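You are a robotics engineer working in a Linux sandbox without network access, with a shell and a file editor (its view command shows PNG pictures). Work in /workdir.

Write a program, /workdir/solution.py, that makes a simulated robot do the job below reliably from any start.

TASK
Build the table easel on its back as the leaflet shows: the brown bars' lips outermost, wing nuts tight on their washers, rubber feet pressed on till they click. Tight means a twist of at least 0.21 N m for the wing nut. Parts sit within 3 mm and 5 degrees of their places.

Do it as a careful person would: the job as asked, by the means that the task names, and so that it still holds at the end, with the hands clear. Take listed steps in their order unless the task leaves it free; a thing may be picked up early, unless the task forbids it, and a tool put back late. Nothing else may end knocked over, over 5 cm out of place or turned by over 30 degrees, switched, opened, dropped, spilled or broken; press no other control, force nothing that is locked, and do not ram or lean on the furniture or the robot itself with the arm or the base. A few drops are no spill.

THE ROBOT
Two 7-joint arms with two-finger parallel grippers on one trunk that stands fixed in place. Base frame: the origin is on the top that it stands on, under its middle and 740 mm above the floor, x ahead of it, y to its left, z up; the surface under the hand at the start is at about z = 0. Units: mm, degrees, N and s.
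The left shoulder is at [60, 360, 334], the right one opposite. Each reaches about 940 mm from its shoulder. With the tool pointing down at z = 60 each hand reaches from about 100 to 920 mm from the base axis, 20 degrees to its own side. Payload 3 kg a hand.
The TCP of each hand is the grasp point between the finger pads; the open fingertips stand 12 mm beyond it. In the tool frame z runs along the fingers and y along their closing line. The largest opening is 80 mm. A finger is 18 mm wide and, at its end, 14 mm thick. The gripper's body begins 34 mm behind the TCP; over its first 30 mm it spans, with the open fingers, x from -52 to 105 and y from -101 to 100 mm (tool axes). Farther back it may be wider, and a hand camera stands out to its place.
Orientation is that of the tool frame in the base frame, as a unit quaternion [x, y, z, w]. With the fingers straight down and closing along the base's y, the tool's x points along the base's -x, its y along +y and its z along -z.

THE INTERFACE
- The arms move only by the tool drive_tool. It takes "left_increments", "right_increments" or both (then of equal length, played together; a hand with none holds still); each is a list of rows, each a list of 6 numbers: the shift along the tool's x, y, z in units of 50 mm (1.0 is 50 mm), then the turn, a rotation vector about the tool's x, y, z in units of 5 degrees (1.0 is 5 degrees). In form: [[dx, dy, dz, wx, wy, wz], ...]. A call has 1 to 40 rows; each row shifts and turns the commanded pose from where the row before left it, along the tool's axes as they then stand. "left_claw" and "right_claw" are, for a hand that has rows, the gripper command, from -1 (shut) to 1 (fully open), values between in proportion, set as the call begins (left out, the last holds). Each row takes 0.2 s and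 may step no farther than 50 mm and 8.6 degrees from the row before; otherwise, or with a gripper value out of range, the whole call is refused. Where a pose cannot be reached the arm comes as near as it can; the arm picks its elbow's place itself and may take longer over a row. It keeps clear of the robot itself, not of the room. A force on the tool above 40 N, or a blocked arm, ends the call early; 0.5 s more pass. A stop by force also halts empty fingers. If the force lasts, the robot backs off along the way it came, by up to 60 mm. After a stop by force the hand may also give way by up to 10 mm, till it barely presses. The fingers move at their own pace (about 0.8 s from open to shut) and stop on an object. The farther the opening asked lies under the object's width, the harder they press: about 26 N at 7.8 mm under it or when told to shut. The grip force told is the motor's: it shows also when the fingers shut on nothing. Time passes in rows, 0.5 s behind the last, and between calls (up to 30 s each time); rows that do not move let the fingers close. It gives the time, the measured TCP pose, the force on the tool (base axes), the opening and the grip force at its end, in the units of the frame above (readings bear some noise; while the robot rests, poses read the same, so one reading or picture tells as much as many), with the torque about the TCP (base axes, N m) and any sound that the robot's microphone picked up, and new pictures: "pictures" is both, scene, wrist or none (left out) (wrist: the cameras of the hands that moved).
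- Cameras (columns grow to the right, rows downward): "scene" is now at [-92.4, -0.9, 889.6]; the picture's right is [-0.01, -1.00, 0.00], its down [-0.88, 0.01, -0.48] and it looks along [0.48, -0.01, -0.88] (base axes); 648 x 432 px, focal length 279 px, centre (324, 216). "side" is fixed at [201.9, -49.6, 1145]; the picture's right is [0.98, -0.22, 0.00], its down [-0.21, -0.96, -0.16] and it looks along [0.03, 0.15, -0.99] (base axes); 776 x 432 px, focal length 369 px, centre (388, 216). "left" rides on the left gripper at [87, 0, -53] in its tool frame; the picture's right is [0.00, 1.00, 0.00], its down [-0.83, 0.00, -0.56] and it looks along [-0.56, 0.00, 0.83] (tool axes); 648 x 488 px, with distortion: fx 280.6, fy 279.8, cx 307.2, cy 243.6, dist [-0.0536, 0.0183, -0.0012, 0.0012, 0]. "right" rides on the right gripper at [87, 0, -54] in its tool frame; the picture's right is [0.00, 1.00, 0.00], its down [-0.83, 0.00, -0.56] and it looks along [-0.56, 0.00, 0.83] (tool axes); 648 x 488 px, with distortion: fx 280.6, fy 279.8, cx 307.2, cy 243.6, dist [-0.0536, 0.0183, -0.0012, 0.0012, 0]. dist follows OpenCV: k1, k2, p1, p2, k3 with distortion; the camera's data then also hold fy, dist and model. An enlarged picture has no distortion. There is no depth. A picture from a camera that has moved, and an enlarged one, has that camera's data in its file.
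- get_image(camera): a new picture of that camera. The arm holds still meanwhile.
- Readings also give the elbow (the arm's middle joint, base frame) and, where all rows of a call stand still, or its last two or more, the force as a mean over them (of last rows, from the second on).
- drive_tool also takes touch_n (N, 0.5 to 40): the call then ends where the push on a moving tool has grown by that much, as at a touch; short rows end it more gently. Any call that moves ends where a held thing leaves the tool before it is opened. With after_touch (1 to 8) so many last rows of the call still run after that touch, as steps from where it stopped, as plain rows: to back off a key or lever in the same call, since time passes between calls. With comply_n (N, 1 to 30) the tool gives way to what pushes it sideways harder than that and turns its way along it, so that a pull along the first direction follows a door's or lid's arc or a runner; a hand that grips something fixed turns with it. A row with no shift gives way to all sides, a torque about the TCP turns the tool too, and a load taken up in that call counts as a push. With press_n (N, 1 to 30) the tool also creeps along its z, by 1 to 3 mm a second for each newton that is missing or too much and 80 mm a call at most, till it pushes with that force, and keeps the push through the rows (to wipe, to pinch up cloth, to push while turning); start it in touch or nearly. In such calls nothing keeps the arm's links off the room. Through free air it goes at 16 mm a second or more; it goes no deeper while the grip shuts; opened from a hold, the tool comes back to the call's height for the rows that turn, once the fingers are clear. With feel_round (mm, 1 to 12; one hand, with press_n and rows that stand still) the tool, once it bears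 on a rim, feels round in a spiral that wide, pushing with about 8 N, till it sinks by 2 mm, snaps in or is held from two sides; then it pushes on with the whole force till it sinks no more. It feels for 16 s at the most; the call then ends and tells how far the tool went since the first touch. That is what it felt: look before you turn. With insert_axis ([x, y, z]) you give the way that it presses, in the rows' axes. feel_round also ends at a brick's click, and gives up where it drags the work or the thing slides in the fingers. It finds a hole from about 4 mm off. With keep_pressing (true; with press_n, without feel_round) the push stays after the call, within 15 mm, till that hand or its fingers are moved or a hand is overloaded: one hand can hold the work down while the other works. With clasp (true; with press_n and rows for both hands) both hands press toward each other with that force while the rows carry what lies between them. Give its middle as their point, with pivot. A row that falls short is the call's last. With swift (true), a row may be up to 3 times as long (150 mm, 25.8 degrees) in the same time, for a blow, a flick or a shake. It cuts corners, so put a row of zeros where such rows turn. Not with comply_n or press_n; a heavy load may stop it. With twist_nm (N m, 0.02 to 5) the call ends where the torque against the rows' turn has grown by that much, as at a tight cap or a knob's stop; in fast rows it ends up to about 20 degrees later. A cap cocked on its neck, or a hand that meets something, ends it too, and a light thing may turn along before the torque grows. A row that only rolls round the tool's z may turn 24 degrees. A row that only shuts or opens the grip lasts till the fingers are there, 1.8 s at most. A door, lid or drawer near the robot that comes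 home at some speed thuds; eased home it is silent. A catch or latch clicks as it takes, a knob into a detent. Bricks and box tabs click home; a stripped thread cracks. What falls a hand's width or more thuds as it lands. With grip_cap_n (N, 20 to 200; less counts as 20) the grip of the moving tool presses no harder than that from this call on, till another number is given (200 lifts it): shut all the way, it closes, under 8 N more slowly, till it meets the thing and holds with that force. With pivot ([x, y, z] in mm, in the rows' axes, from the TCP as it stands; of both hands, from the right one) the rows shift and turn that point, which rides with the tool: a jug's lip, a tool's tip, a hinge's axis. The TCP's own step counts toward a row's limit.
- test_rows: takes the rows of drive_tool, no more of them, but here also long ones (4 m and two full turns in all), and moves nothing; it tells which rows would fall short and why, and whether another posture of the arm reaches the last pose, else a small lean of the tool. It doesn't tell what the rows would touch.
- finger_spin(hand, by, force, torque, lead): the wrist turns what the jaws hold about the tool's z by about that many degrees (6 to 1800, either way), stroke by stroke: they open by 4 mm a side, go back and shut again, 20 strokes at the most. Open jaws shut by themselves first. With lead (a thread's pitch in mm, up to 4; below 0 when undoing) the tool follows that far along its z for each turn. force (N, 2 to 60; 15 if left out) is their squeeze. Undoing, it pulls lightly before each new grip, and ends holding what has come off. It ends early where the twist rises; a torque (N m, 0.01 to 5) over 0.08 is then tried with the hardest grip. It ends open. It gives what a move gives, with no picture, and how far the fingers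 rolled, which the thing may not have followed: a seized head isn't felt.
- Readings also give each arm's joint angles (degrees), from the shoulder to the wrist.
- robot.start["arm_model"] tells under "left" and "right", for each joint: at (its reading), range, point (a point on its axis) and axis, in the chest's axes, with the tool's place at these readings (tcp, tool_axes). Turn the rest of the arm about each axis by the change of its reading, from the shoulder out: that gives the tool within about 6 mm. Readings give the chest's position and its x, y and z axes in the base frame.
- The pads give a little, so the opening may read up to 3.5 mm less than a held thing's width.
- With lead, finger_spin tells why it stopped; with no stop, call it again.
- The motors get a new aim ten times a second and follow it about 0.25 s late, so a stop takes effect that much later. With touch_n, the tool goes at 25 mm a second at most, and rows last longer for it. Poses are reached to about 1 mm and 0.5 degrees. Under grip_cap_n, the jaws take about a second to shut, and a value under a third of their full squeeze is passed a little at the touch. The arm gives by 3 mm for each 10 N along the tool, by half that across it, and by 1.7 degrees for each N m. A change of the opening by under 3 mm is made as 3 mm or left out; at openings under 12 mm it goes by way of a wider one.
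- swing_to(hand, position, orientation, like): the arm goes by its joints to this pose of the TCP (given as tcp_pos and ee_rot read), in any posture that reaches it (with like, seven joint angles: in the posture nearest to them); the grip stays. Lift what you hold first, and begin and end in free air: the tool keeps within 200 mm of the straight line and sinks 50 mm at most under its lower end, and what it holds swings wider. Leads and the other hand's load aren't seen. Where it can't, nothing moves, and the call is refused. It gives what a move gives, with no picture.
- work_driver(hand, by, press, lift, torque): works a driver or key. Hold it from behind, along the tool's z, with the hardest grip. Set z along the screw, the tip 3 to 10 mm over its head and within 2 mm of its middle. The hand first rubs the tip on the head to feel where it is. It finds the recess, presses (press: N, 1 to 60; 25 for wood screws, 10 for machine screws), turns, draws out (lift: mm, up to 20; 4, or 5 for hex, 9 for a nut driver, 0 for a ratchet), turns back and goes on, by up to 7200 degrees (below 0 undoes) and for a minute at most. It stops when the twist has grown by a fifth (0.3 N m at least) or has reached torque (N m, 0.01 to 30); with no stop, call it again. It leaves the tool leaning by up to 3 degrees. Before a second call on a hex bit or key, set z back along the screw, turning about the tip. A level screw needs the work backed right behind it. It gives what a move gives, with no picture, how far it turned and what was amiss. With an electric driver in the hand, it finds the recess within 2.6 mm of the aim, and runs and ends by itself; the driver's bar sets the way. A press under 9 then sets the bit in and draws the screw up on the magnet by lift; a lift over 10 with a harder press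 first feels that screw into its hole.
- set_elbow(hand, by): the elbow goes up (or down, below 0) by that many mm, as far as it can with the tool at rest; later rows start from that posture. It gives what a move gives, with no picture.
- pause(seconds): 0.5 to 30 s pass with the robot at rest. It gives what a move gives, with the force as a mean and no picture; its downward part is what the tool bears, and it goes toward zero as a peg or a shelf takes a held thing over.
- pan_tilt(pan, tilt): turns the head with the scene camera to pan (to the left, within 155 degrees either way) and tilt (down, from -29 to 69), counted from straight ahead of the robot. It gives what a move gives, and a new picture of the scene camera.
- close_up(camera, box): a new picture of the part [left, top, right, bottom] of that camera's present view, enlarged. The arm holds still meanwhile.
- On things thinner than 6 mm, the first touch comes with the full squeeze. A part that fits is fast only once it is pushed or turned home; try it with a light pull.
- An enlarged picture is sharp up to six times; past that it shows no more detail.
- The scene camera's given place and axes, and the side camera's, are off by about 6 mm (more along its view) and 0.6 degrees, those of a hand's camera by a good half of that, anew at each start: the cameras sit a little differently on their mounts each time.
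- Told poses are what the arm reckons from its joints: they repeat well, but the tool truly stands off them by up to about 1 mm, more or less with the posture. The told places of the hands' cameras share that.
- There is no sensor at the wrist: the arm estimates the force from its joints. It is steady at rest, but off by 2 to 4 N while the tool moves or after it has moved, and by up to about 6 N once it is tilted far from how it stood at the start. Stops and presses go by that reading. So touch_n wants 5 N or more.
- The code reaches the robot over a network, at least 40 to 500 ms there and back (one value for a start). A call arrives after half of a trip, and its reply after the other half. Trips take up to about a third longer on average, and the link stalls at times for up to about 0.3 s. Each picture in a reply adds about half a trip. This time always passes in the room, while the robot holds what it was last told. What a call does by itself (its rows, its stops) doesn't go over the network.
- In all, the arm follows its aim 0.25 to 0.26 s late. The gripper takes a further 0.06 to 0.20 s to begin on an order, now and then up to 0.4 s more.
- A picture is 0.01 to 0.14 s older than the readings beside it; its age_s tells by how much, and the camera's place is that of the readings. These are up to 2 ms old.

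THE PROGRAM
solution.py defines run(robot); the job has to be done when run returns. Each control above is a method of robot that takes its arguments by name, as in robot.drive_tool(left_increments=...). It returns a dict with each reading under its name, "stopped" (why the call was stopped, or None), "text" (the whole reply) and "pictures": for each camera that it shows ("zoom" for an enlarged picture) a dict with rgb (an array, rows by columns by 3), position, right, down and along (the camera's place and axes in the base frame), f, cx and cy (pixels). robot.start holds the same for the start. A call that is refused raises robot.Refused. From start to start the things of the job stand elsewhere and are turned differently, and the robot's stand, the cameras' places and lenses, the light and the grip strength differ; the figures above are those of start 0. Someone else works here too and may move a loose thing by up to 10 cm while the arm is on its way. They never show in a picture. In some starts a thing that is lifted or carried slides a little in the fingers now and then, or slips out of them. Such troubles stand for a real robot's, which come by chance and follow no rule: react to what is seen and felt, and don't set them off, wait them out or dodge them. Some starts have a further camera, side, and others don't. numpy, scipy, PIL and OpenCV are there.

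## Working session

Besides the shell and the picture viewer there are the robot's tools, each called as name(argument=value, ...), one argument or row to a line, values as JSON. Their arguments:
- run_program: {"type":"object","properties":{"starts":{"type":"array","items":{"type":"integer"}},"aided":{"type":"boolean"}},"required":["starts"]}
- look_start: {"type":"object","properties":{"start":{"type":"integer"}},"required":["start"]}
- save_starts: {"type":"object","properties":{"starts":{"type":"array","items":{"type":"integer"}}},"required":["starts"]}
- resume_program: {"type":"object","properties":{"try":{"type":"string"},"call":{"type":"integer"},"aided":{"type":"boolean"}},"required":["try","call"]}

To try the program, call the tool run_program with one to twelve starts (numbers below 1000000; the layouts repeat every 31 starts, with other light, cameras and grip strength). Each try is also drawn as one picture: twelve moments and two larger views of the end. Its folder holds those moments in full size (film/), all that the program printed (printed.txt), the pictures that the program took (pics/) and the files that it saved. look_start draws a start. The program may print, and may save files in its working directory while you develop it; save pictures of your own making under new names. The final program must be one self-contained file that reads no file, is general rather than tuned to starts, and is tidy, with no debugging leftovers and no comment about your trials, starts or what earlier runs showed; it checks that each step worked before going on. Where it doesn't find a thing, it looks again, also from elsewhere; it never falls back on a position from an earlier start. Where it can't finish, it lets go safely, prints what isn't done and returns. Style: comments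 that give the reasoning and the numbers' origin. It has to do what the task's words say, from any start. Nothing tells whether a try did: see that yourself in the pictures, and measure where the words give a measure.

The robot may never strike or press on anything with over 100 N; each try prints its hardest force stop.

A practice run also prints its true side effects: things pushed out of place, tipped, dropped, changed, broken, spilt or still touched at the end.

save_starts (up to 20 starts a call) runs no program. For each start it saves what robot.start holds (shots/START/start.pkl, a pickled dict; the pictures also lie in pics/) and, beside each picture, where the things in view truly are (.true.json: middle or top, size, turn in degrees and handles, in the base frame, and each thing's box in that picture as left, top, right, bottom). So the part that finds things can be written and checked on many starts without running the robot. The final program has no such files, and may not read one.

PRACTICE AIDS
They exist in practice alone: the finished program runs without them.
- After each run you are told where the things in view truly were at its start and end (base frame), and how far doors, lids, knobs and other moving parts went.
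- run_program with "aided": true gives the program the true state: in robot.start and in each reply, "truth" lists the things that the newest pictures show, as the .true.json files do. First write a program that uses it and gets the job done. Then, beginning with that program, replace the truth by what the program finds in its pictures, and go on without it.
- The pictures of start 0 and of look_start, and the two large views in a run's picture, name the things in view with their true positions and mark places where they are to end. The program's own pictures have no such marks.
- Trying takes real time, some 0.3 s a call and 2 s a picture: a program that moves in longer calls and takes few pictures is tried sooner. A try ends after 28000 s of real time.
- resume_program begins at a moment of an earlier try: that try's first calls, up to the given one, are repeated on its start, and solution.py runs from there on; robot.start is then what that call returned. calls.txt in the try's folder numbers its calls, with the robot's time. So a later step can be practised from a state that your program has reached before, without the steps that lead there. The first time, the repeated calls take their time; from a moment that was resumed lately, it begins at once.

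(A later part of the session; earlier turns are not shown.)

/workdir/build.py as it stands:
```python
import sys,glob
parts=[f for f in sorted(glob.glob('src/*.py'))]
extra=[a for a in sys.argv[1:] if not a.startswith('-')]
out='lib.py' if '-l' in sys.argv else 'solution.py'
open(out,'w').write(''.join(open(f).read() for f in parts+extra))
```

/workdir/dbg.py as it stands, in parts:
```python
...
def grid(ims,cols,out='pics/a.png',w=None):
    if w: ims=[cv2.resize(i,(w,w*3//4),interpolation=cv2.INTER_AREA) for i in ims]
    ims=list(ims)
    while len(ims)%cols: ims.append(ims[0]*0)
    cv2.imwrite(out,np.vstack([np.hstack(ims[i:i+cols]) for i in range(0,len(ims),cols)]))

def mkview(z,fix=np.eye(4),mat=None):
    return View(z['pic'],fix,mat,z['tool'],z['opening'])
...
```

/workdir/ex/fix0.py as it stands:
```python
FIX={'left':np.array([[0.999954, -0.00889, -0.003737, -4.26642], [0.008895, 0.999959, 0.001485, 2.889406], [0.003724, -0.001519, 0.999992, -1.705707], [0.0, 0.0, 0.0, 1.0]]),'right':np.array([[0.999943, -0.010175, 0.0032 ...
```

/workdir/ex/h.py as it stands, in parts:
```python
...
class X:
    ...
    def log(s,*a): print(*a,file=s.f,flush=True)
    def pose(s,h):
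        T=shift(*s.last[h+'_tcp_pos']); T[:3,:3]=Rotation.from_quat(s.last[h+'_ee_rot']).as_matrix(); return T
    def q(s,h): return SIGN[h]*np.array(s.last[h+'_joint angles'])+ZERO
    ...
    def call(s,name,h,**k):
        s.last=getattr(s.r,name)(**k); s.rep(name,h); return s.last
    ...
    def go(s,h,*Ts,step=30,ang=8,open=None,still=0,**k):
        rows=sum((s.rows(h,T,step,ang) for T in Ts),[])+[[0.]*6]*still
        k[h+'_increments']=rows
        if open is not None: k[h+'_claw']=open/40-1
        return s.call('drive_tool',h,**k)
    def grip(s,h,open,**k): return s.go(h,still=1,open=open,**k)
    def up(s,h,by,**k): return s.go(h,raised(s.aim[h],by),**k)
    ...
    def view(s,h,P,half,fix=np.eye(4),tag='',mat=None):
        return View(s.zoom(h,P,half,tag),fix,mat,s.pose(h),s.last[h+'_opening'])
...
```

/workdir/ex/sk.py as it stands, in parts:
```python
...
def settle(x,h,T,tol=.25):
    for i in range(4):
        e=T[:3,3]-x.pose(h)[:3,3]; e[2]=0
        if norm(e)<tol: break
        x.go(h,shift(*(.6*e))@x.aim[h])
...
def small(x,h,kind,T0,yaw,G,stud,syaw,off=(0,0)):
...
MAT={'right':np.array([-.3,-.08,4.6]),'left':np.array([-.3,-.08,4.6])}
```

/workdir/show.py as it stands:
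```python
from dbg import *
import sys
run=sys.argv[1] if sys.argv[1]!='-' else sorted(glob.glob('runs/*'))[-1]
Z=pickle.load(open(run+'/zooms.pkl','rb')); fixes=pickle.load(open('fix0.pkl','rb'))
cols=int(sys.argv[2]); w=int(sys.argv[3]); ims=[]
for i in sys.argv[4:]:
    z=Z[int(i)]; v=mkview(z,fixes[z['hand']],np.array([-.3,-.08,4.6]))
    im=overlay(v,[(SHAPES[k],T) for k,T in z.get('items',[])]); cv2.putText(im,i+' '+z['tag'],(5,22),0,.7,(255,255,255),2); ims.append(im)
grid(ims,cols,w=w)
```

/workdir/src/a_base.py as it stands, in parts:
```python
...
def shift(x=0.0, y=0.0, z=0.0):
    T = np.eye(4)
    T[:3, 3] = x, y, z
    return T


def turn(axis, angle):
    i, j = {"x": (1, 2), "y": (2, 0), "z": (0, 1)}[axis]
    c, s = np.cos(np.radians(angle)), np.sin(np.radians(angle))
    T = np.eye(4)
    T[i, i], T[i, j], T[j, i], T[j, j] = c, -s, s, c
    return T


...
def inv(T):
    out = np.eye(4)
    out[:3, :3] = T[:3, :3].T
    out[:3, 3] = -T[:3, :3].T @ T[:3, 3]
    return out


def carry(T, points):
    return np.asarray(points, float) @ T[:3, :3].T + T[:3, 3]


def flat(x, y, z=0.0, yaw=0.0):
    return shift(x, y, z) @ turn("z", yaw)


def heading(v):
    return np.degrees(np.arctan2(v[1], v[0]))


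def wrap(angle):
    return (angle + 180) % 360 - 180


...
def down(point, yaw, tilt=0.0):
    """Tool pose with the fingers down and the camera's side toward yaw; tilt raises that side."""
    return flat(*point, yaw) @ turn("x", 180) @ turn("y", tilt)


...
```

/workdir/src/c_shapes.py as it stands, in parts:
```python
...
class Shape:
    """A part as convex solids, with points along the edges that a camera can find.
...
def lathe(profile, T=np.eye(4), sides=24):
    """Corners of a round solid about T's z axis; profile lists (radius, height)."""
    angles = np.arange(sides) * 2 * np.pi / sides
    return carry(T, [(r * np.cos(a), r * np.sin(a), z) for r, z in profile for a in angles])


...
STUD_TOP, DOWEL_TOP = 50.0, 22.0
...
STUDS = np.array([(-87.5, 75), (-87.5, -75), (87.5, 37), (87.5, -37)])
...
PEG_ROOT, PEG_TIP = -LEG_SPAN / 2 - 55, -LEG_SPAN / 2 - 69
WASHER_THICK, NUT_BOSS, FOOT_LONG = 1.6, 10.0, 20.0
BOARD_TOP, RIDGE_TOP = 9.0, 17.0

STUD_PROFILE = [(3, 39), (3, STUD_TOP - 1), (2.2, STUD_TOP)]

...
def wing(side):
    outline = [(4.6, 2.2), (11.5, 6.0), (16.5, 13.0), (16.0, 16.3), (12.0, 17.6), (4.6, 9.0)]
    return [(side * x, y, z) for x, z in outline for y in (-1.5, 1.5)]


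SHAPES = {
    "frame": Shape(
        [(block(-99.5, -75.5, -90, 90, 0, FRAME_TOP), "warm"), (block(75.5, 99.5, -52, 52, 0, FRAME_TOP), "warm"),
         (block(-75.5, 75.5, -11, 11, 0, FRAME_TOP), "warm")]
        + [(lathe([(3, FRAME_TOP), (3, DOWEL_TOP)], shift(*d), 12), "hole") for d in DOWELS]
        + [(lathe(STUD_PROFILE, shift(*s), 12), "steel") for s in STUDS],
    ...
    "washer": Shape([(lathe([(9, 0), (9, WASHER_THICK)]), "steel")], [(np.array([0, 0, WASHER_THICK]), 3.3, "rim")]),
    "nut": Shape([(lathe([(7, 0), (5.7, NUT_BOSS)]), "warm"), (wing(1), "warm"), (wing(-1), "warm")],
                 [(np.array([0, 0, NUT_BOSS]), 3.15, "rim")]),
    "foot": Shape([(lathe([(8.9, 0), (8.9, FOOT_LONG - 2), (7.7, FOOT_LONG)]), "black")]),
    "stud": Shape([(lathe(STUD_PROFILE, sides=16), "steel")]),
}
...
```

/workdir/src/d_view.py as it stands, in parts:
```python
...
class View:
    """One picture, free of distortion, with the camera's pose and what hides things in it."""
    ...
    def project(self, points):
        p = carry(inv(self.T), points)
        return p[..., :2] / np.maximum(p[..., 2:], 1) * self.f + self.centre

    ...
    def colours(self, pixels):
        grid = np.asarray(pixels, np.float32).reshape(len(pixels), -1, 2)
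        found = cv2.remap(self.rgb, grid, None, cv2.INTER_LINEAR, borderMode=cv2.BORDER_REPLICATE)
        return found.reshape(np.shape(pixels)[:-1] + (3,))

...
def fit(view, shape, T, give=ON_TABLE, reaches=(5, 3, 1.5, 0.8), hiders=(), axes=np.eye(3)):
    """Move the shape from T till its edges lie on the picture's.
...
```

```bash
cd /workdir && cat > ex/p4.py <<'EOF'
def roll(x,h,by,dz=0,step=20,**k):
    r=x.go(h,x.aim[h]@shift(z=dz/2)@turn('z',by/2),x.aim[h]@shift(z=dz)@turn('z',by),ang=step,**k)
    x.log('   yaw',heading(x.pose(h)[:,0]).round(1),x.q(h))
    if r['stopped']: x.aim[h]=x.pose(h)
def main(x):
    F=flat(290.3,129.2,0,-91); h='right'; MAT[h]=np.array([-.21,-.09,4.53])
    studs=carry(F,np.c_[STUDS,[50]*4]); x.up(h,30)
    tool=small(x,h,'nut',flat(379,-18,0,-94),176,down((0,0,16),-90),studs[2],10)
    if tool[2,3]-x.pose(h)[2,3]<3:
        x.go(h,still=3,press_n=8,feel_round=4); x.log('depth',tool[2,3]-x.pose(h)[2,3]); x.aim[h]=x.pose(h)
    x.go(h,still=4,press_n=5); x.aim[h]=x.pose(h)
    roll(x,h,180,press_n=5); x.aim[h]=x.pose(h)
    x.view(h,carry(x.pose(h),(0,0,8)),32,FIX[h],'nut',mat=MAT[h])
    x.up(h,2,step=1); x.up(h,-2,step=1)
    x.grip(h,42); roll(x,h,-180); x.view(h,carry(x.pose(h),(0,0,8)),32,FIX[h],'open',mat=MAT[h])
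    x.grip(h,0); roll(x,h,180,press_n=5); x.aim[h]=x.pose(h)
    x.up(h,2,step=1); x.up(h,-2,step=1)
    x.grip(h,42); roll(x,h,-180); x.grip(h,0); roll(x,h,180,.5,twist_nm=.3)
    x.view(h,carry(x.pose(h),(0,0,8)),32,FIX[h],'nut',mat=MAT[h])
    x.grip(h,42); roll(x,h,-180); x.grip(h,0)
    for i in range(3):
        x.call('finger_spin',h,hand=h,by=720,force=15,torque=.25,lead=1); x.aim[h]=x.pose(h); x.log('   yaw',heading(x.pose(h)[:,0]).round(1),x.q(h))
        x.view(h,carry(x.pose(h),(0,0,8)),32,FIX[h],'spun',mat=MAT[h])
    x.up(h,60); x.view(h,(290,50,30),300,FIX[h],'end',mat=MAT[h])
EOF
python3 build.py ex/h.py ex/fix0.py ex/sk.py ex/p4.py; sed -n 188,193p runs/013_start0/calls.txt
```

```text
188 286.0 s drive_tool
189 286.2 s close_up
190 287.6 s drive_tool
191 288.7 s drive_tool
192 291.2 s swing_to
193 293.3 s drive_tool
```

resume_program(
  try="013_start0",
  call=158,
  aided=true,
)

```text
start 0: the program ran to its end; ended at 306 s after 44 calls; force stops 1, the hardest at 40 N; side effects: none; picture: runs/015_start0/film.png
truly, at the start (base frame, mm): easel back frame middle [207.0, 146.0, 25.0], turned -34.0 degrees; easel leg middle [370.0, 345.0, 6.0], turned -11.0 degrees; easel leg middle [354.0, 415.0, 6.0], turned 3.0 degrees; easel mast middle [413.0, 478.0, 6.0], turned -170.0 degrees; canvas ledge middle [419.0, -198.0, 16.0], turned -93.0 degrees; top clamp bar middle [482.0, -211.0, 12.0], turned -108.0 degrees; wing nut middle [512.0, -343.0, 9.0], turned -103.0 degrees; wing nut middle [450.0, -319.0, 9.0], turned -179.0 degrees; wing nut middle [207.0, -368.0, 9.0], turned 138.0 degrees; rubber foot middle [102.0, -181.0, 10.0], turned 97.0 degrees; rubber foot middle [187.0, -60.0, 10.0], turned 169.0 degrees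; easel leaflet middle [582.0, 74.0, 133.0], turned -91.0 degrees; fittings board middle [290.0, -220.0, 9.0], turned -90.0 degrees
truly, at the end (base frame, mm): easel back frame middle [367.0, 68.0, 25.0], turned -118.0 degrees; easel leg middle [323.0, 118.0, 20.0], turned 177.0 degrees; easel leg middle [432.0, 61.0, 20.0], turned -61.0 degrees; easel mast middle [349.0, 35.0, 20.0], turned -118.0 degrees; canvas ledge middle [408.0, 145.0, 42.0], turned 152.0 degrees; top clamp bar middle [326.0, -11.0, 38.0], turned 152.0 degrees; easel washer middle [358.0, -27.0, 39.0], turned 62.0 degrees; easel washer middle [293.0, 7.0, 39.0], turned 63.0 degrees; wing nut middle [358.0, -27.0, 54.0], turned -59.0 degrees; wing nut middle [512.0, -343.0, 9.0], turned -103.0 degrees; wing nut middle [450.0, -319.0, 9.0], turned -179.0 degrees; rubber foot middle [102.0, -181.0, 10.0], turned 97.0 degrees; rubber foot middle [187.0, -60.0, 10.0], turned 169.0 degrees; fittings board middle [290.0, -220.0, 9.0], turned -90.0 degrees; easel leaflet middle [633.0, 54.0, 133.0], turned -96.0 degrees; black paint pan middle [303.0, 609.0, 6.0], turned -92.0 degrees
```

```bash
cd /workdir && cut -c1-520 $(ls -d runs/* | tail -1)/log.txt | grep -v -e zoom| sed 's/drive_tool //; s/STOP.*\(\[.*\)/STOP \1/' | tail -n +9; python3 show.py - 4 480 3 4 5 6 7 8 9 10
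```

```text
10 260.0 swing_to r [251.6  27.7 106.4] err [-0.31 -0.34 -0.1   0.02 -0.23 -0.24] F [0.9 0.2 0. ] M [-0.17 -0.02  0.03] open 31.6 25.9  
stud [326.45  41.96   0.  ] 0.5987002823087907
12 261.6 r [326.9  42.2  85.7] err [ 0.24  0.21 -0.4   0.11  0.24 -0.06] F [ 0.6 -0.9 -1.4] M [-0.07 -0.03 -0.06] open 31.6 26.0  
in hand [-0.17  0.   16.1 ] [-0.11 -0.29  0.05  0.22 -0.72  0.29] [ 0.12  0.11 16.05] 0.36924927713239386
stud side [326.3   42.81   0.  ] 0.4827069396558016
14 263.2 r [326.3  41.8  68.5] err [-0.36 -0.19 -0.1   0.12  0.13 -0.06] F [ 0.  -0.1 -0.4] M [-0.02 -0.11 -0.01] open 31.6 25.7  
15 265.1 r [326.6  42.1  61.3] err [-0.06  0.11  8.2   0.23  0.14 -0.06] F [ 0.3 -1.3  0.2] M [-0.06  0.23  0.03] open 31.6 25.7 STOP ["stopped in row 6 (right hand): the force on the tool changed by as much as was asked; the commanded pose now lies on the row's line, as far along as the tool got"]
depth 4.799997948359206
17 266.9 r [326.7  42.1  61.2] err [ 0.1   0.   -0.1  -0.23 -0.02  0.  ] F [-0.1 -2.4  4.7] M [-0.08  0.22  0.01] open 31.2 25.9  
18 269.8 r [326.6  42.9  61.8] err [-0.1   0.8   0.6   0.02 -0.23 -0.  ] F [-1.7  0.   4.4] M [-0.09  0.09 -0.16] open 31.4 26.2  
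   yaw -170.2 [  81.2   22.1  -21.3 -139.1   21.8  158.4   76.2]
20 271.4 r [326.6  41.8  61.8] err [ 0.   -1.1  -2.   -0.11 -0.01  0.11] F [ 0.8  0.4 -0.9] M [ 0.14 -0.01 -0.05] open 31.4 26.4  
21 272.6 r [326.6  41.8  61.8] err [ 0.   -1.1   0.   -0.11 -0.01  0.11] F [-0.9 -2.7  4.8] M [ 0.1   0.   -0.08] open 31.4 26.2  
22 274.1 r [326.6  41.8  61.8] err [ 0.   -1.1   0.   -0.11 -0.01  0.23] F [ 0.2 -1.  -1. ] M [ 0.04  0.   -0.05] open 42.4 0.0  
23 276.8 r [326.6  41.8  59.4] err [ 0.   -1.1  -2.4  -0.26  0.32  0.34] F [ 0.   1.2 -1.4] M [-0.16 -0.05  0.05] open 42.2 0.0  
   yaw 10.1 [  41.6   21.3   12.8 -139.4  -13.1  159.4  -79.2]
25 278.6 r [326.8  41.9  59.4] err [ 0.2  -1.   -2.4  -0.26  0.32  0.  ] F [ 0.5  0.2 -1.7] M [-0.11 -0.04  0.03] open 0.0 20.3  
26 281.5 r [327.8  43.4  38.3] err [  1.2    0.5  -23.5    0.01  -0.11  -0.69] F [1.1 2.8 6.9] M [-0.35 -0.18 -0.16] open 0.0 20.3  
   yaw -170.9 [  77.7   25.9  -17.5 -137.8   24.   161.2   75. ]
27 282.6 r [327.3  43.1  38.3] err [-0.5  -0.3  -2.    0.11  0.01  0.58] F [1.8 1.9 3.7] M [ 0.01 -0.01 -0.05] open 0.0 20.4  
28 283.7 r [327.3  43.1  38.2] err [-0.5  -0.3  -0.1  -0.   -0.    0.58] F [ 0.8 -0.7 10.5] M [-0.05 -0.03 -0.04] open 0.0 20.1  
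29 285.5 r [327.1  43.1  38.2] err [-0.7  -0.3  -0.1  -0.    0.    0.34] F [ 0.7  0.5 -1. ] M [ 0.01  0.17 -0.01] open 42.0 0.1  
30 286.8 r [327.   42.9  38.2] err [  -0.8    -0.5    -0.1    -0.01    0.04 -147.59] F [-0.1 -0.6 -0.4] M [ 0.03 -0.01  0.05] open 42.0 0.0 STOP ['stops so far: 1, the hardest at 40 N', 'stopped in row 4 (right hand): the force on the tool passed its limit at 40 N (the readings are from after the stop); the commanded pose is now the measured one'
   yaw -138.5 [  69.8   24.8  -10.9 -138.5   15.1  162.3   49. ]
31 288.1 r [327.   42.9  38.2] err [ 0.    0.    0.    0.04 -0.11 -0.11] F [ 0.3 -0.9 -1.7] M [0.07 0.02 0.06] open 0.0 20.6  ['stops so far: 1, the hardest at 40 N']
32 290.9 r [326.6  43.6  38.5] err [-0.4   0.7   0.8  -0.02  0.12 28.58] F [-0.2 -0.9 -0.8] M [-0.04 -0.22 -0.03] open 0.0 20.0  ['right hand out of reach, approached as far as the arm can: row 9 (row 9: joint 7 at its end (1 is at the shoulder); short by 0.0 mm and 11.0 degrees)', 'stops so far: 1, the hardest at 40 N']
   yaw 70.0 [ 124.2   51.8  -60.8 -132.2   73.5  134.2  164.2]
34 292.5 r [326.9  42.9  38.4] err [-0.1   0.    0.7   0.28 -0.01 28.58] F [ 0.8 -0.8 -1.4] M [ 0.14 -0.26  0.01] open 41.6 0.0  ['stops so far: 1, the hardest at 40 N']
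35 295.2 r [326.8  43.3  38.5] err [-0.2   0.4   0.8  -0.12  0.08 28.99] F [-0.3  0.  -0.7] M [-0.11 -0.16 -0.03] open 41.6 0.1  ['stops so far: 1, the hardest at 40 N']
   yaw -109.5 [ 106.4   35.2  -43.1 -134.6   53.7  150.8   -6.5]
36 296.6 r [326.9  43.2  38.4] err [-0.1   0.3   0.7  -0.08 -0.03 28.74] F [-0.3 -0.2 -0.8] M [-0.08 -0.03 -0.02] open 0.0 18.0  ['stops so far: 1, the hardest at 40 N']
37 298.8 finger_spin r [326.9  43.2  38.4] err [-0.1   0.3   0.7  -0.08 -0.03 28.74] F [-0.4 -0.3 -0.8] M [-0.07 -0.02 -0.02] open 0.0 17.8 STOP ['stops so far: 1, the hardest at 40 N', 'fingers rolled: 0.0', 'strokes: 0', 'stopped: the jaws are shut, and hold nothing']
   yaw -109.8 [ 106.5   35.2  -43.1 -134.6   53.8  150.8   -6.2]
39 301.3 finger_spin r [326.9  43.2  38.4] err [0. 0. 0. 0. 0. 0.] F [-0.4 -0.2 -0.7] M [-0.08 -0.03 -0.03] open 0.0 18.1 STOP ['stops so far: 1, the hardest at 40 N', 'fingers rolled: 0.0', 'strokes: 0', 'stopped: the jaws are shut, and hold nothing']
   yaw -109.8 [ 106.5   35.2  -43.1 -134.6   53.8  150.8   -6.2]
41 303.8 finger_spin r [326.9  43.2  38.4] err [0. 0. 0. 0. 0. 0.] F [-0.5 -0.2 -0.9] M [-0.08 -0.03 -0.02] open 0.0 18.1 STOP ['stops so far: 1, the hardest at 40 N', 'fingers rolled: 0.0', 'strokes: 0', 'stopped: the jaws are shut, and hold nothing']
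   yaw -109.8 [ 106.5   35.2  -43.1 -134.6   53.8  150.8   -6.2]
43 305.2 r [327.2  42.7  98.5] err [ 0.3  -0.5   0.1   0.09  0.07 -0.  ] F [ 1.4 -0.7 -1.1] M [-0.11  0.1  -0.13] open 0.0 18.5  ['stops so far: 1, the hardest at 40 N']
```

View /workdir/pics/a.png

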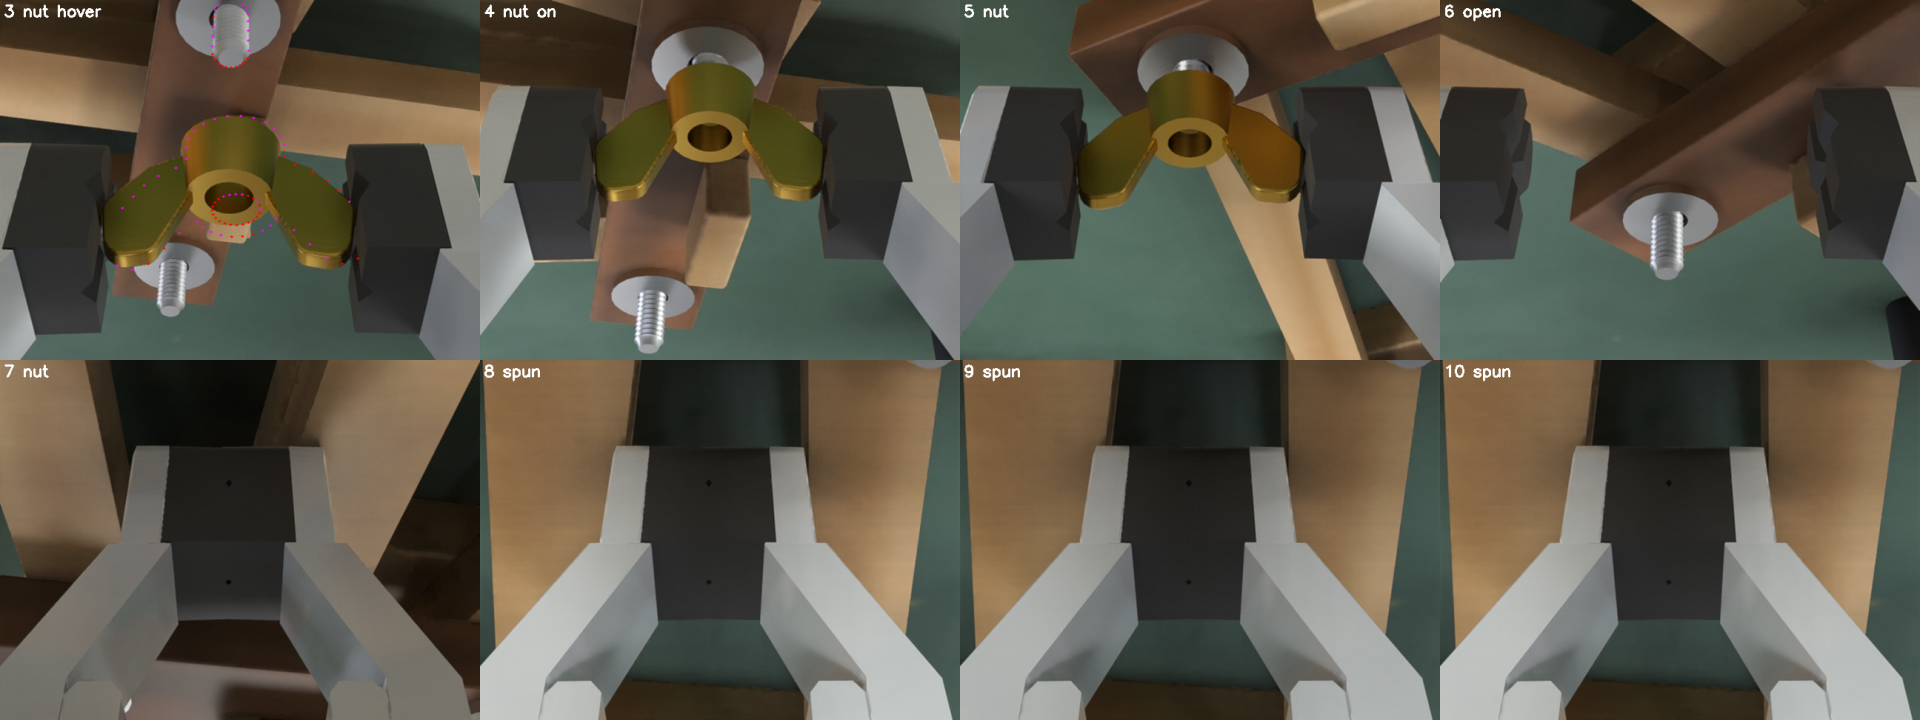

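View /workdir/runs/015_start0/film.png

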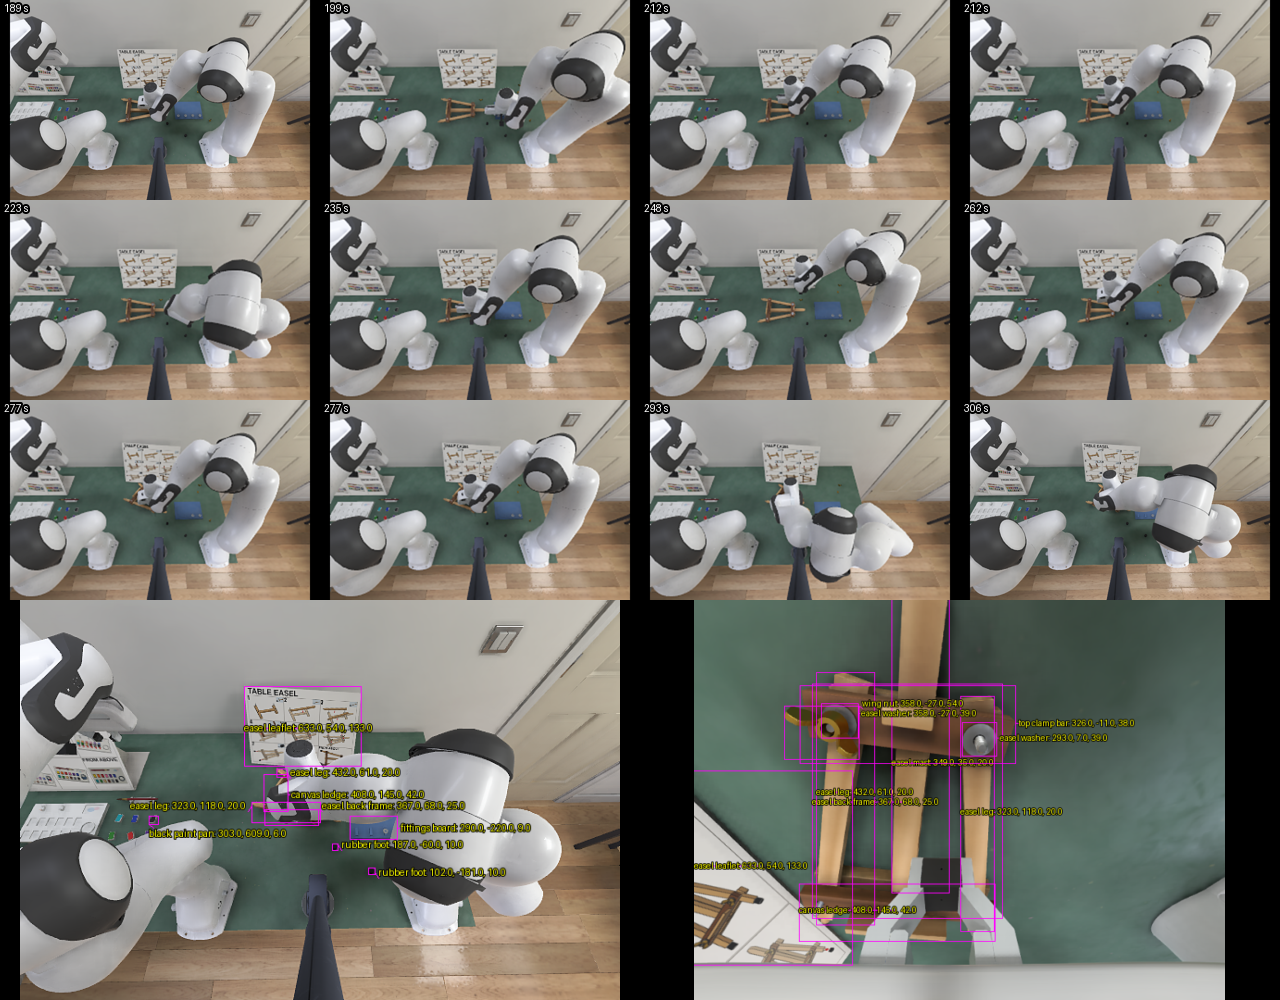

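```bash
cd /workdir
cat > t.py <<'EOF'
from dbg import *
Z=pickle.load(open('runs/013_start0/zooms.pkl','rb')); fixes=pickle.load(open('fix0.pkl','rb'))
Y=pickle.load(open('runs/009_start0/zooms.pkl','rb'))
T=Z[22]['items'][0][1]
def face(v,T,y=1.5,k=16):
    X,H=np.meshgrid(np.arange(-20,20,1/k),np.arange(22,-3,-1/k))
    im=v.colours(v.project(carry(T,np.stack([X,0*X+y,H],-1)))); im=(255*(im/im.max())**.6).astype(np.uint8)[...,::-1].copy()
    for x in range(-18,19,2):
        for h in range(0,21,2): cv2.circle(im,(int((x+20)*k),int((22-h)*k)),2 if x%10==0 or h%10==0 else 1,(0,0,255),-1)
    return im
ims=[]
for v,P in ((mkview(Z[23],fixes['right']),T@shift(-.9)),(mkview(Z[25],fixes['right']),Z[25]['items'][1][1])):
    ims.append(face(v,P,1.5*np.sign(carry(inv(P),v.T[:3,3])[1])))
for i in (14,15,16,17):
    v=View(Y[i][1],fixes['right']); ims.append(face(v,T,1.5*np.sign(carry(inv(T),v.T[:3,3])[1])))
grid(ims,3)
EOF
python3 t.py
```

```text
(no output)
```

View /workdir/pics/a.png

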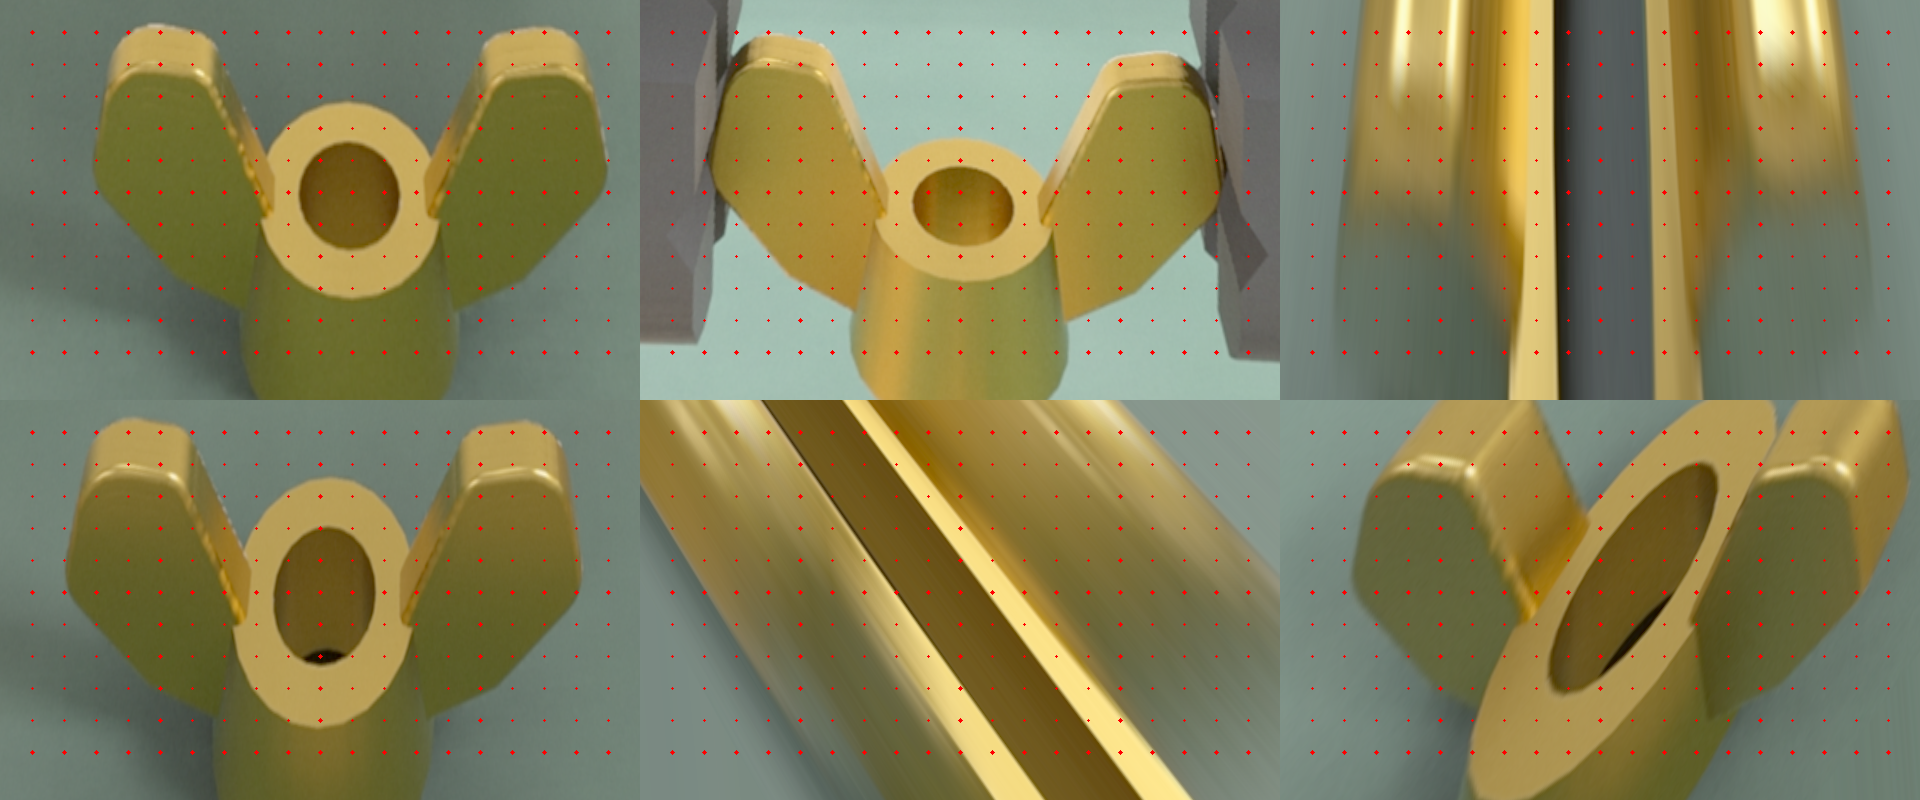

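```bash
cd /workdir && python3 - <<'EOF'
s=open('src/c_shapes.py').read()
s=s.replace("[(4.6, 2.2), (11.5, 6.0), (16.5, 13.0), (16.0, 16.3), (12.0, 17.6), (4.6, 9.0)]","[(5, 1.6), (11, 4), (16.1, 10.3), (15.2, 16), (13.6, 17.7), (9.2, 17.7), (4.7, 8)]")
s=s.replace("= 1.6, 10.0, 20.0","= 1.6, 8.0, 20.0").replace("lathe([(7, 0), (5.7, NUT_BOSS)])","lathe([(6.9, 0), (5.6, NUT_BOSS)])")
s=s.replace("(3, STUD_TOP - 1), (2.2, STUD_TOP)]","(3, STUD_TOP - 1.3), (2, STUD_TOP)]")
s=s.replace("""Shape([(lathe(STUD_PROFILE, sides=16), "steel")])""","""Shape([(lathe(STUD_PROFILE, sides=16), "steel")], [(np.array([0, 0, STUD_TOP]), 2, "rim")])""")
open('src/c_shapes.py','w').write(s)
EOF
cat > ex/p4.py <<'EOF'
def roll(x,h,by,dz=0,step=20,**k):
    r=x.go(h,x.aim[h]@shift(z=dz/2)@turn('z',by/2),x.aim[h]@shift(z=dz)@turn('z',by),ang=step,**k)
    x.log('   yaw',heading(x.pose(h)[:,0]).round(1))
    if r['stopped']: x.aim[h]=x.pose(h)
def main(x):
    F=flat(290.3,129.2,0,-91); h='right'; MAT[h]=np.array([-.21,-.09,4.53])
    studs=carry(F,np.c_[STUDS,[50]*4]); x.up(h,30)
    tool=small(x,h,'nut',flat(379,-18,0,-94),86,down((0,0,14),180),studs[2],10)
    if tool[2,3]-x.pose(h)[2,3]<3:
        x.go(h,still=3,press_n=8,feel_round=4); x.log('depth',tool[2,3]-x.pose(h)[2,3]); x.aim[h]=x.pose(h)
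    c=x.pose(h)[:2,3]
    for i in range(16):
        roll(x,h,180,press_n=6,twist_nm=.3)
        stopped=x.last['stopped']
        z=x.pose(h)[2,3]; yaw=heading(x.pose(h)[:,0]); x.aim[h]=x.pose(h)
        if i%3==0 or stopped: x.view(h,carry(x.pose(h),(0,0,8)),32,FIX[h],'nut',mat=MAT[h])
        if stopped: break
        x.grip(h,17); x.go(h,down((*c,z+19),yaw),down((*c,z+19),yaw+90),down((*c,z+19),yaw+180),down((*c,z+1),yaw+180),ang=22); x.grip(h,0)
    x.call('pause',h,seconds=1)
EOF
python3 build.py ex/h.py ex/fix0.py ex/sk.py ex/p4.py
```

```text
(no output)
```

resume_program(
  try="013_start0",
  call=158,
  aided=true,
)

```text
start 0: the program ran to its end; ended at 324 s after 45 calls; force stops 0; side effects: te washer0 is still touched; te nut0 is still touched; picture: runs/016_start0/film.png
truly, at the start (base frame, mm): easel back frame middle [207.0, 146.0, 25.0], turned -34.0 degrees; easel leg middle [370.0, 345.0, 6.0], turned -11.0 degrees; easel leg middle [354.0, 415.0, 6.0], turned 3.0 degrees; easel mast middle [413.0, 478.0, 6.0], turned -170.0 degrees; canvas ledge middle [419.0, -198.0, 16.0], turned -93.0 degrees; top clamp bar middle [482.0, -211.0, 12.0], turned -108.0 degrees; wing nut middle [512.0, -343.0, 9.0], turned -103.0 degrees; wing nut middle [450.0, -319.0, 9.0], turned -179.0 degrees; wing nut middle [207.0, -368.0, 9.0], turned 138.0 degrees; rubber foot middle [102.0, -181.0, 10.0], turned 97.0 degrees; rubber foot middle [187.0, -60.0, 10.0], turned 169.0 degrees; easel leaflet middle [582.0, 74.0, 133.0], turned -91.0 degrees; fittings board middle [290.0, -220.0, 9.0], turned -90.0 degrees
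truly, at the end (base frame, mm): easel back frame middle [289.0, 129.0, 25.0], turned -90.0 degrees; easel leg middle [228.0, 155.0, 20.0], turned -5.0 degrees; easel leg middle [351.0, 155.0, 20.0], turned 160.0 degrees; easel mast middle [289.0, 92.0, 20.0], turned -90.0 degrees; canvas ledge middle [290.0, 217.0, 42.0], turned 180.0 degrees; top clamp bar middle [290.0, 43.0, 38.0], turned 180.0 degrees; easel washer middle [326.0, 42.0, 39.0], turned 78.0 degrees; easel washer middle [253.0, 42.0, 39.0], turned 90.0 degrees; wing nut middle [326.0, 42.0, 54.0], turned -76.0 degrees; wing nut middle [512.0, -343.0, 9.0], turned -103.0 degrees; wing nut middle [450.0, -319.0, 9.0], turned -179.0 degrees; rubber foot middle [102.0, -181.0, 10.0], turned 97.0 degrees; rubber foot middle [187.0, -60.0, 10.0], turned 169.0 degrees; easel leaflet middle [586.0, 74.0, 133.0], turned -90.0 degrees; fittings board middle [290.0, -220.0, 9.0], turned -90.0 degrees; black paint pan middle [303.0, 609.0, 6.0], turned -92.0 degrees
```

```bash
cd /workdir && cut -c1-520 $(ls -d runs/* | tail -1)/log.txt | grep -v -e zoom| sed 's/drive_tool //; s/STOP.*\(\[.*\)/STOP \1/' | tail -n +9 | grep -B1 -e yaw -e STOP -e '^[a-z]' | grep -v -e '^--'; python3 show.py - 4 480 0 1 2 3 4 5 6 7
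```

```text
10 259.8 swing_to r [251.7  28.1 106.7] err [-0.21  0.06  0.2  -0.11 -0.01  0.44] F [ 0.7 -1.1 -0.9] M [0.03 0.04 0.04] open 12.2 25.9  
stud [326.4  41.9   0. ] 0.7066294882032608
12 261.4 r [326.1  42.1  84.2] err [-0.32  0.2   0.3  -0.15  0.15 -0.23] F [-0.7  0.5 -1.1] M [-0.17 -0.11 -0.04] open 12.2 26.0  
in hand [-0.07  0.   13.9 ] [-0.76 -0.5  -0.01 -0.51 -1.05  0.37] [ 0.7  -0.5  13.91] 0.6220029207567374
stud side [326.23  42.76   0.  ] 0.665418228211347
14 263.0 r [326.4  41.8  66.2] err [-0.02 -0.1  -0.2  -0.15  0.15 -0.23] F [-0.1  0.1  0. ] M [-0.06  0.02  0.  ] open 12.2 25.9  
15 264.8 r [326.5  41.7  59.5] err [ 0.08 -0.2   8.6  -0.26  0.14 -0.23] F [-0.5 -0.3 -0.6] M [-0.07  0.14  0.12] open 12.2 26.2 STOP ["stopped in row 5 (right hand): the force on the tool changed by as much as was asked; the commanded pose now lies on the row's line, as far along as the tool got"]
depth 4.399962456941154
17 268.0 r [326.8  41.8  59.1] err [ 0.3   0.1  -0.4   0.13 -0.22  0.34] F [-1.7 -2.8  5.5] M [-0.19  0.03  0.07] open 12.0 26.4  
   yaw -169.8
22 277.5 r [327.2  42.1  56.7] err [ 0.7   0.4  -3.4   0.23  0.02 -0.34] F [-0.2 -4.8  4.8] M [ 0.09 -0.1   0.02] open 12.6 26.4  
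   yaw -170.1
26 286.8 r [325.2  40.7  54. ] err [-1.3  -1.   -3.7  -0.02  0.23 -0.11] F [-0.5 -2.3  3.6] M [0.01 0.01 0.1 ] open 12.0 26.5  
   yaw -170.2
30 295.4 r [326.4  42.4  52.2] err [-0.1   0.7  -2.8   0.    0.    0.46] F [-1.  -2.4  4.6] M [0.07 0.09 0.06] open 12.0 25.6  
   yaw -169.8
35 304.5 r [326.9  41.7  51.9] err [ 0.4   0.   -1.3   0.11  0.01  0.  ] F [-1.2 -2.1  5.9] M [-0.32 -0.04  0.1 ] open 12.0 26.1  
   yaw -169.8
39 313.1 r [326.4  41.6  52. ] err [-0.1  -0.1  -0.9   0.03 -0.34 -0.11] F [-1.6 -1.   7.9] M [-0.14  0.09  0.12] open 12.0 25.1  
   yaw -169.9
42 319.1 r [326.7  42.   52. ] err [ 0.2   0.3  -1.    0.    0.   -0.11] F [-0.3 -0.1  3.8] M [-0.08  0.05 -0.17] open 12.2 25.7  
43 321.5 r [326.4  41.6  51.9] err [ -0.1   -0.1   -1.1    0.26   0.16 117.95] F [ 0.9 -0.6 -0.7] M [0.05 0.07 0.07] open 12.0 25.7 STOP ['stopped in row 4 (right hand): the torque grew by the amount asked; the commanded pose is now the measured one']
   yaw -52.0
```

View /workdir/pics/a.png

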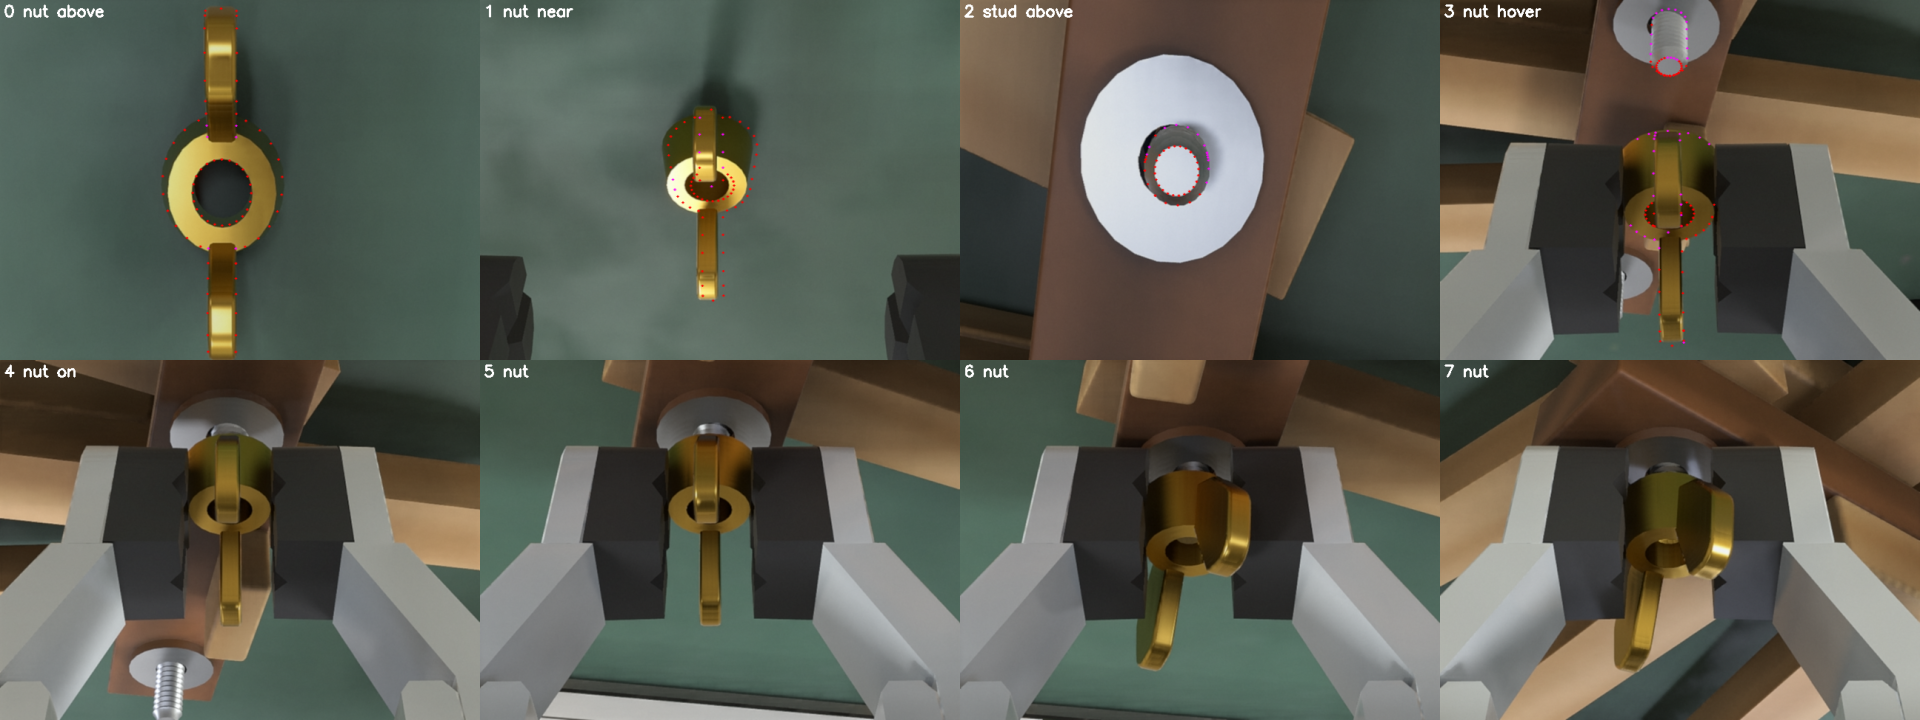

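```bash
cd /workdir && cut -c1-220 $(ls -d runs/* | tail -1)/log.txt | grep -v -e zoom| sed 's/drive_tool //; s/STOP.*\(\[.*\)/STOP \1/' | tail -n 22
```

```text
   yaw -170.2
27 288.3 r [325.2  40.7  54. ] err [0. 0. 0. 0. 0. 0.] F [ 0.7 -0.1 -1.8] M [0.03 0.01 0.08] open 17.0 0.0  
28 291.4 r [327.   42.7  52.3] err [ 0.5   1.   -2.7  -0.22 -0.13  0.46] F [ 1.4  0.4 -1.1] M [-0.33  0.16  0.09] open 17.0 0.0  
29 292.5 r [327.   42.5  52.4] err [ 0.5   0.8  -2.6  -0.1  -0.12  0.23] F [ 1.8 -0.4 -0.8] M [-0.23  0.16  0.07] open 12.2 26.0  
30 295.4 r [326.4  42.4  52.2] err [-0.1   0.7  -2.8   0.    0.    0.46] F [-1.  -2.4  4.6] M [0.07 0.09 0.06] open 12.0 25.6  
   yaw -169.8
32 297.3 r [326.4  42.4  52.3] err [ 0.    0.    0.1   0.    0.   -0.23] F [ 0.  -1.1 -0.2] M [0.03 0.09 0.04] open 17.0 0.0  
33 300.4 r [327.1  42.   52. ] err [ 0.6   0.3  -1.2  -0.22 -0.13 -0.23] F [ 0.5 -1.7  3.5] M [-0.01 -0.05 -0.12] open 16.8 0.2  
34 301.5 r [327.   41.9  52. ] err [ 0.5   0.2  -1.2   0.02 -0.23  0.  ] F [-0.4  0.3  2.6] M [ 0.01 -0.02  0.01] open 12.2 25.7  
35 304.5 r [326.9  41.7  51.9] err [ 0.4   0.   -1.3   0.11  0.01  0.  ] F [-1.2 -2.1  5.9] M [-0.32 -0.04  0.1 ] open 12.0 26.1  
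   yaw -169.8
36 306.0 r [327.   41.7  52. ] err [ 0.1   0.    0.1   0.    0.   -0.34] F [ 0.9 -0.2 -0.6] M [-0.28 -0.02  0.14] open 17.0 0.1  
37 309.1 r [326.6  41.4  52. ] err [ 0.1  -0.3  -0.9  -0.22 -0.13  0.11] F [-0.6 -0.7  2.7] M [0.02 0.07 0.  ] open 17.2 0.4  
38 310.2 r [326.6  41.7  52.1] err [ 0.1   0.   -0.8  -0.1  -0.12  0.11] F [-0.4 -0.6  1.7] M [0.01 0.06 0.05] open 12.0 25.4  
39 313.1 r [326.4  41.6  52. ] err [-0.1  -0.1  -0.9   0.03 -0.34 -0.11] F [-1.6 -1.   7.9] M [-0.14  0.09  0.12] open 12.0 25.1  
   yaw -169.9
40 314.7 r [326.4  41.4  52.1] err [ 0.   -0.2   0.1  -0.11 -0.01 -0.11] F [ 0.4 -0.9  0.2] M [0.   0.16 0.05] open 17.0 0.0  
41 317.8 r [326.6  42.1  52. ] err [ 0.1   0.4  -1.   -0.24  0.09  0.34] F [-1.3 -1.8  3.7] M [-0.07  0.05 -0.09] open 17.0 0.1  
42 319.1 r [326.7  42.   52. ] err [ 0.2   0.3  -1.    0.    0.   -0.11] F [-0.3 -0.1  3.8] M [-0.08  0.05 -0.17] open 12.2 25.7  
43 321.5 r [326.4  41.6  51.9] err [ -0.1   -0.1   -1.1    0.26   0.16 117.95] F [ 0.9 -0.6 -0.7] M [0.05 0.07 0.07] open 12.0 25.7 STOP stopped in row 4 (right hand): the torque grew by the amount asked; the 
   yaw -52.0
45 323.5 pause r [326.4  41.6  51.9] err [0. 0. 0. 0. 0. 0.] F [ 0.8 -1.4 -1.4] M [0.04 0.09 0.07] open 12.0 25.9  
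```

```bash
cd /workdir && python3 - <<'EOF'
s=open('ex/p4.py').read()
a=s.index("    c=x.pose(h)[:2,3]")
s=s[:a]+'''    c=x.pose(h)[:2,3]; z0=x.pose(h)[2,3]; z=z0; yaw=10
    for i in range(15):
        x.go(h,down((*c,z-1.5),yaw),down((*c,z-1.75),yaw-90),down((*c,z-2),yaw-180),ang=22.6,twist_nm=.3); x.log('stroke',i)
        stopped=x.last['stopped']
        if stopped: x.aim[h]=x.pose(h)
        v=x.view(h,carry(x.pose(h),(0,0,8)),32,FIX[h],'nut',mat=MAT[h])
        T,s=fit(v,SHAPES['nut'],down((*c,z-14),heading(x.pose(h)[:,0]))@turn('x',180),give=np.array([.3,2,3,0,0,20.]),reaches=(3,2,1,.6),axes=x.pose(h)[:3,:3]); x.pics[-1]['items']=[('nut',T)]
        x.log('nut z',T[:3,3],wrap(heading(T[:,0])-heading(x.pose(h)[:,0])),s)
        if stopped: break
        z=min(z,x.pose(h)[2,3]); 
        x.grip(h,17); x.go(h,down((*c,80),yaw-180),down((*c,80),yaw-90),down((*c,80),yaw),down((*c,z),yaw),ang=22.6); x.grip(h,0)
    x.call('pause',h,seconds=1)
'''
open('ex/p4.py','w').write(s)
EOF
python3 build.py ex/h.py ex/fix0.py ex/sk.py ex/p4.py
```

```text
(no output)
```

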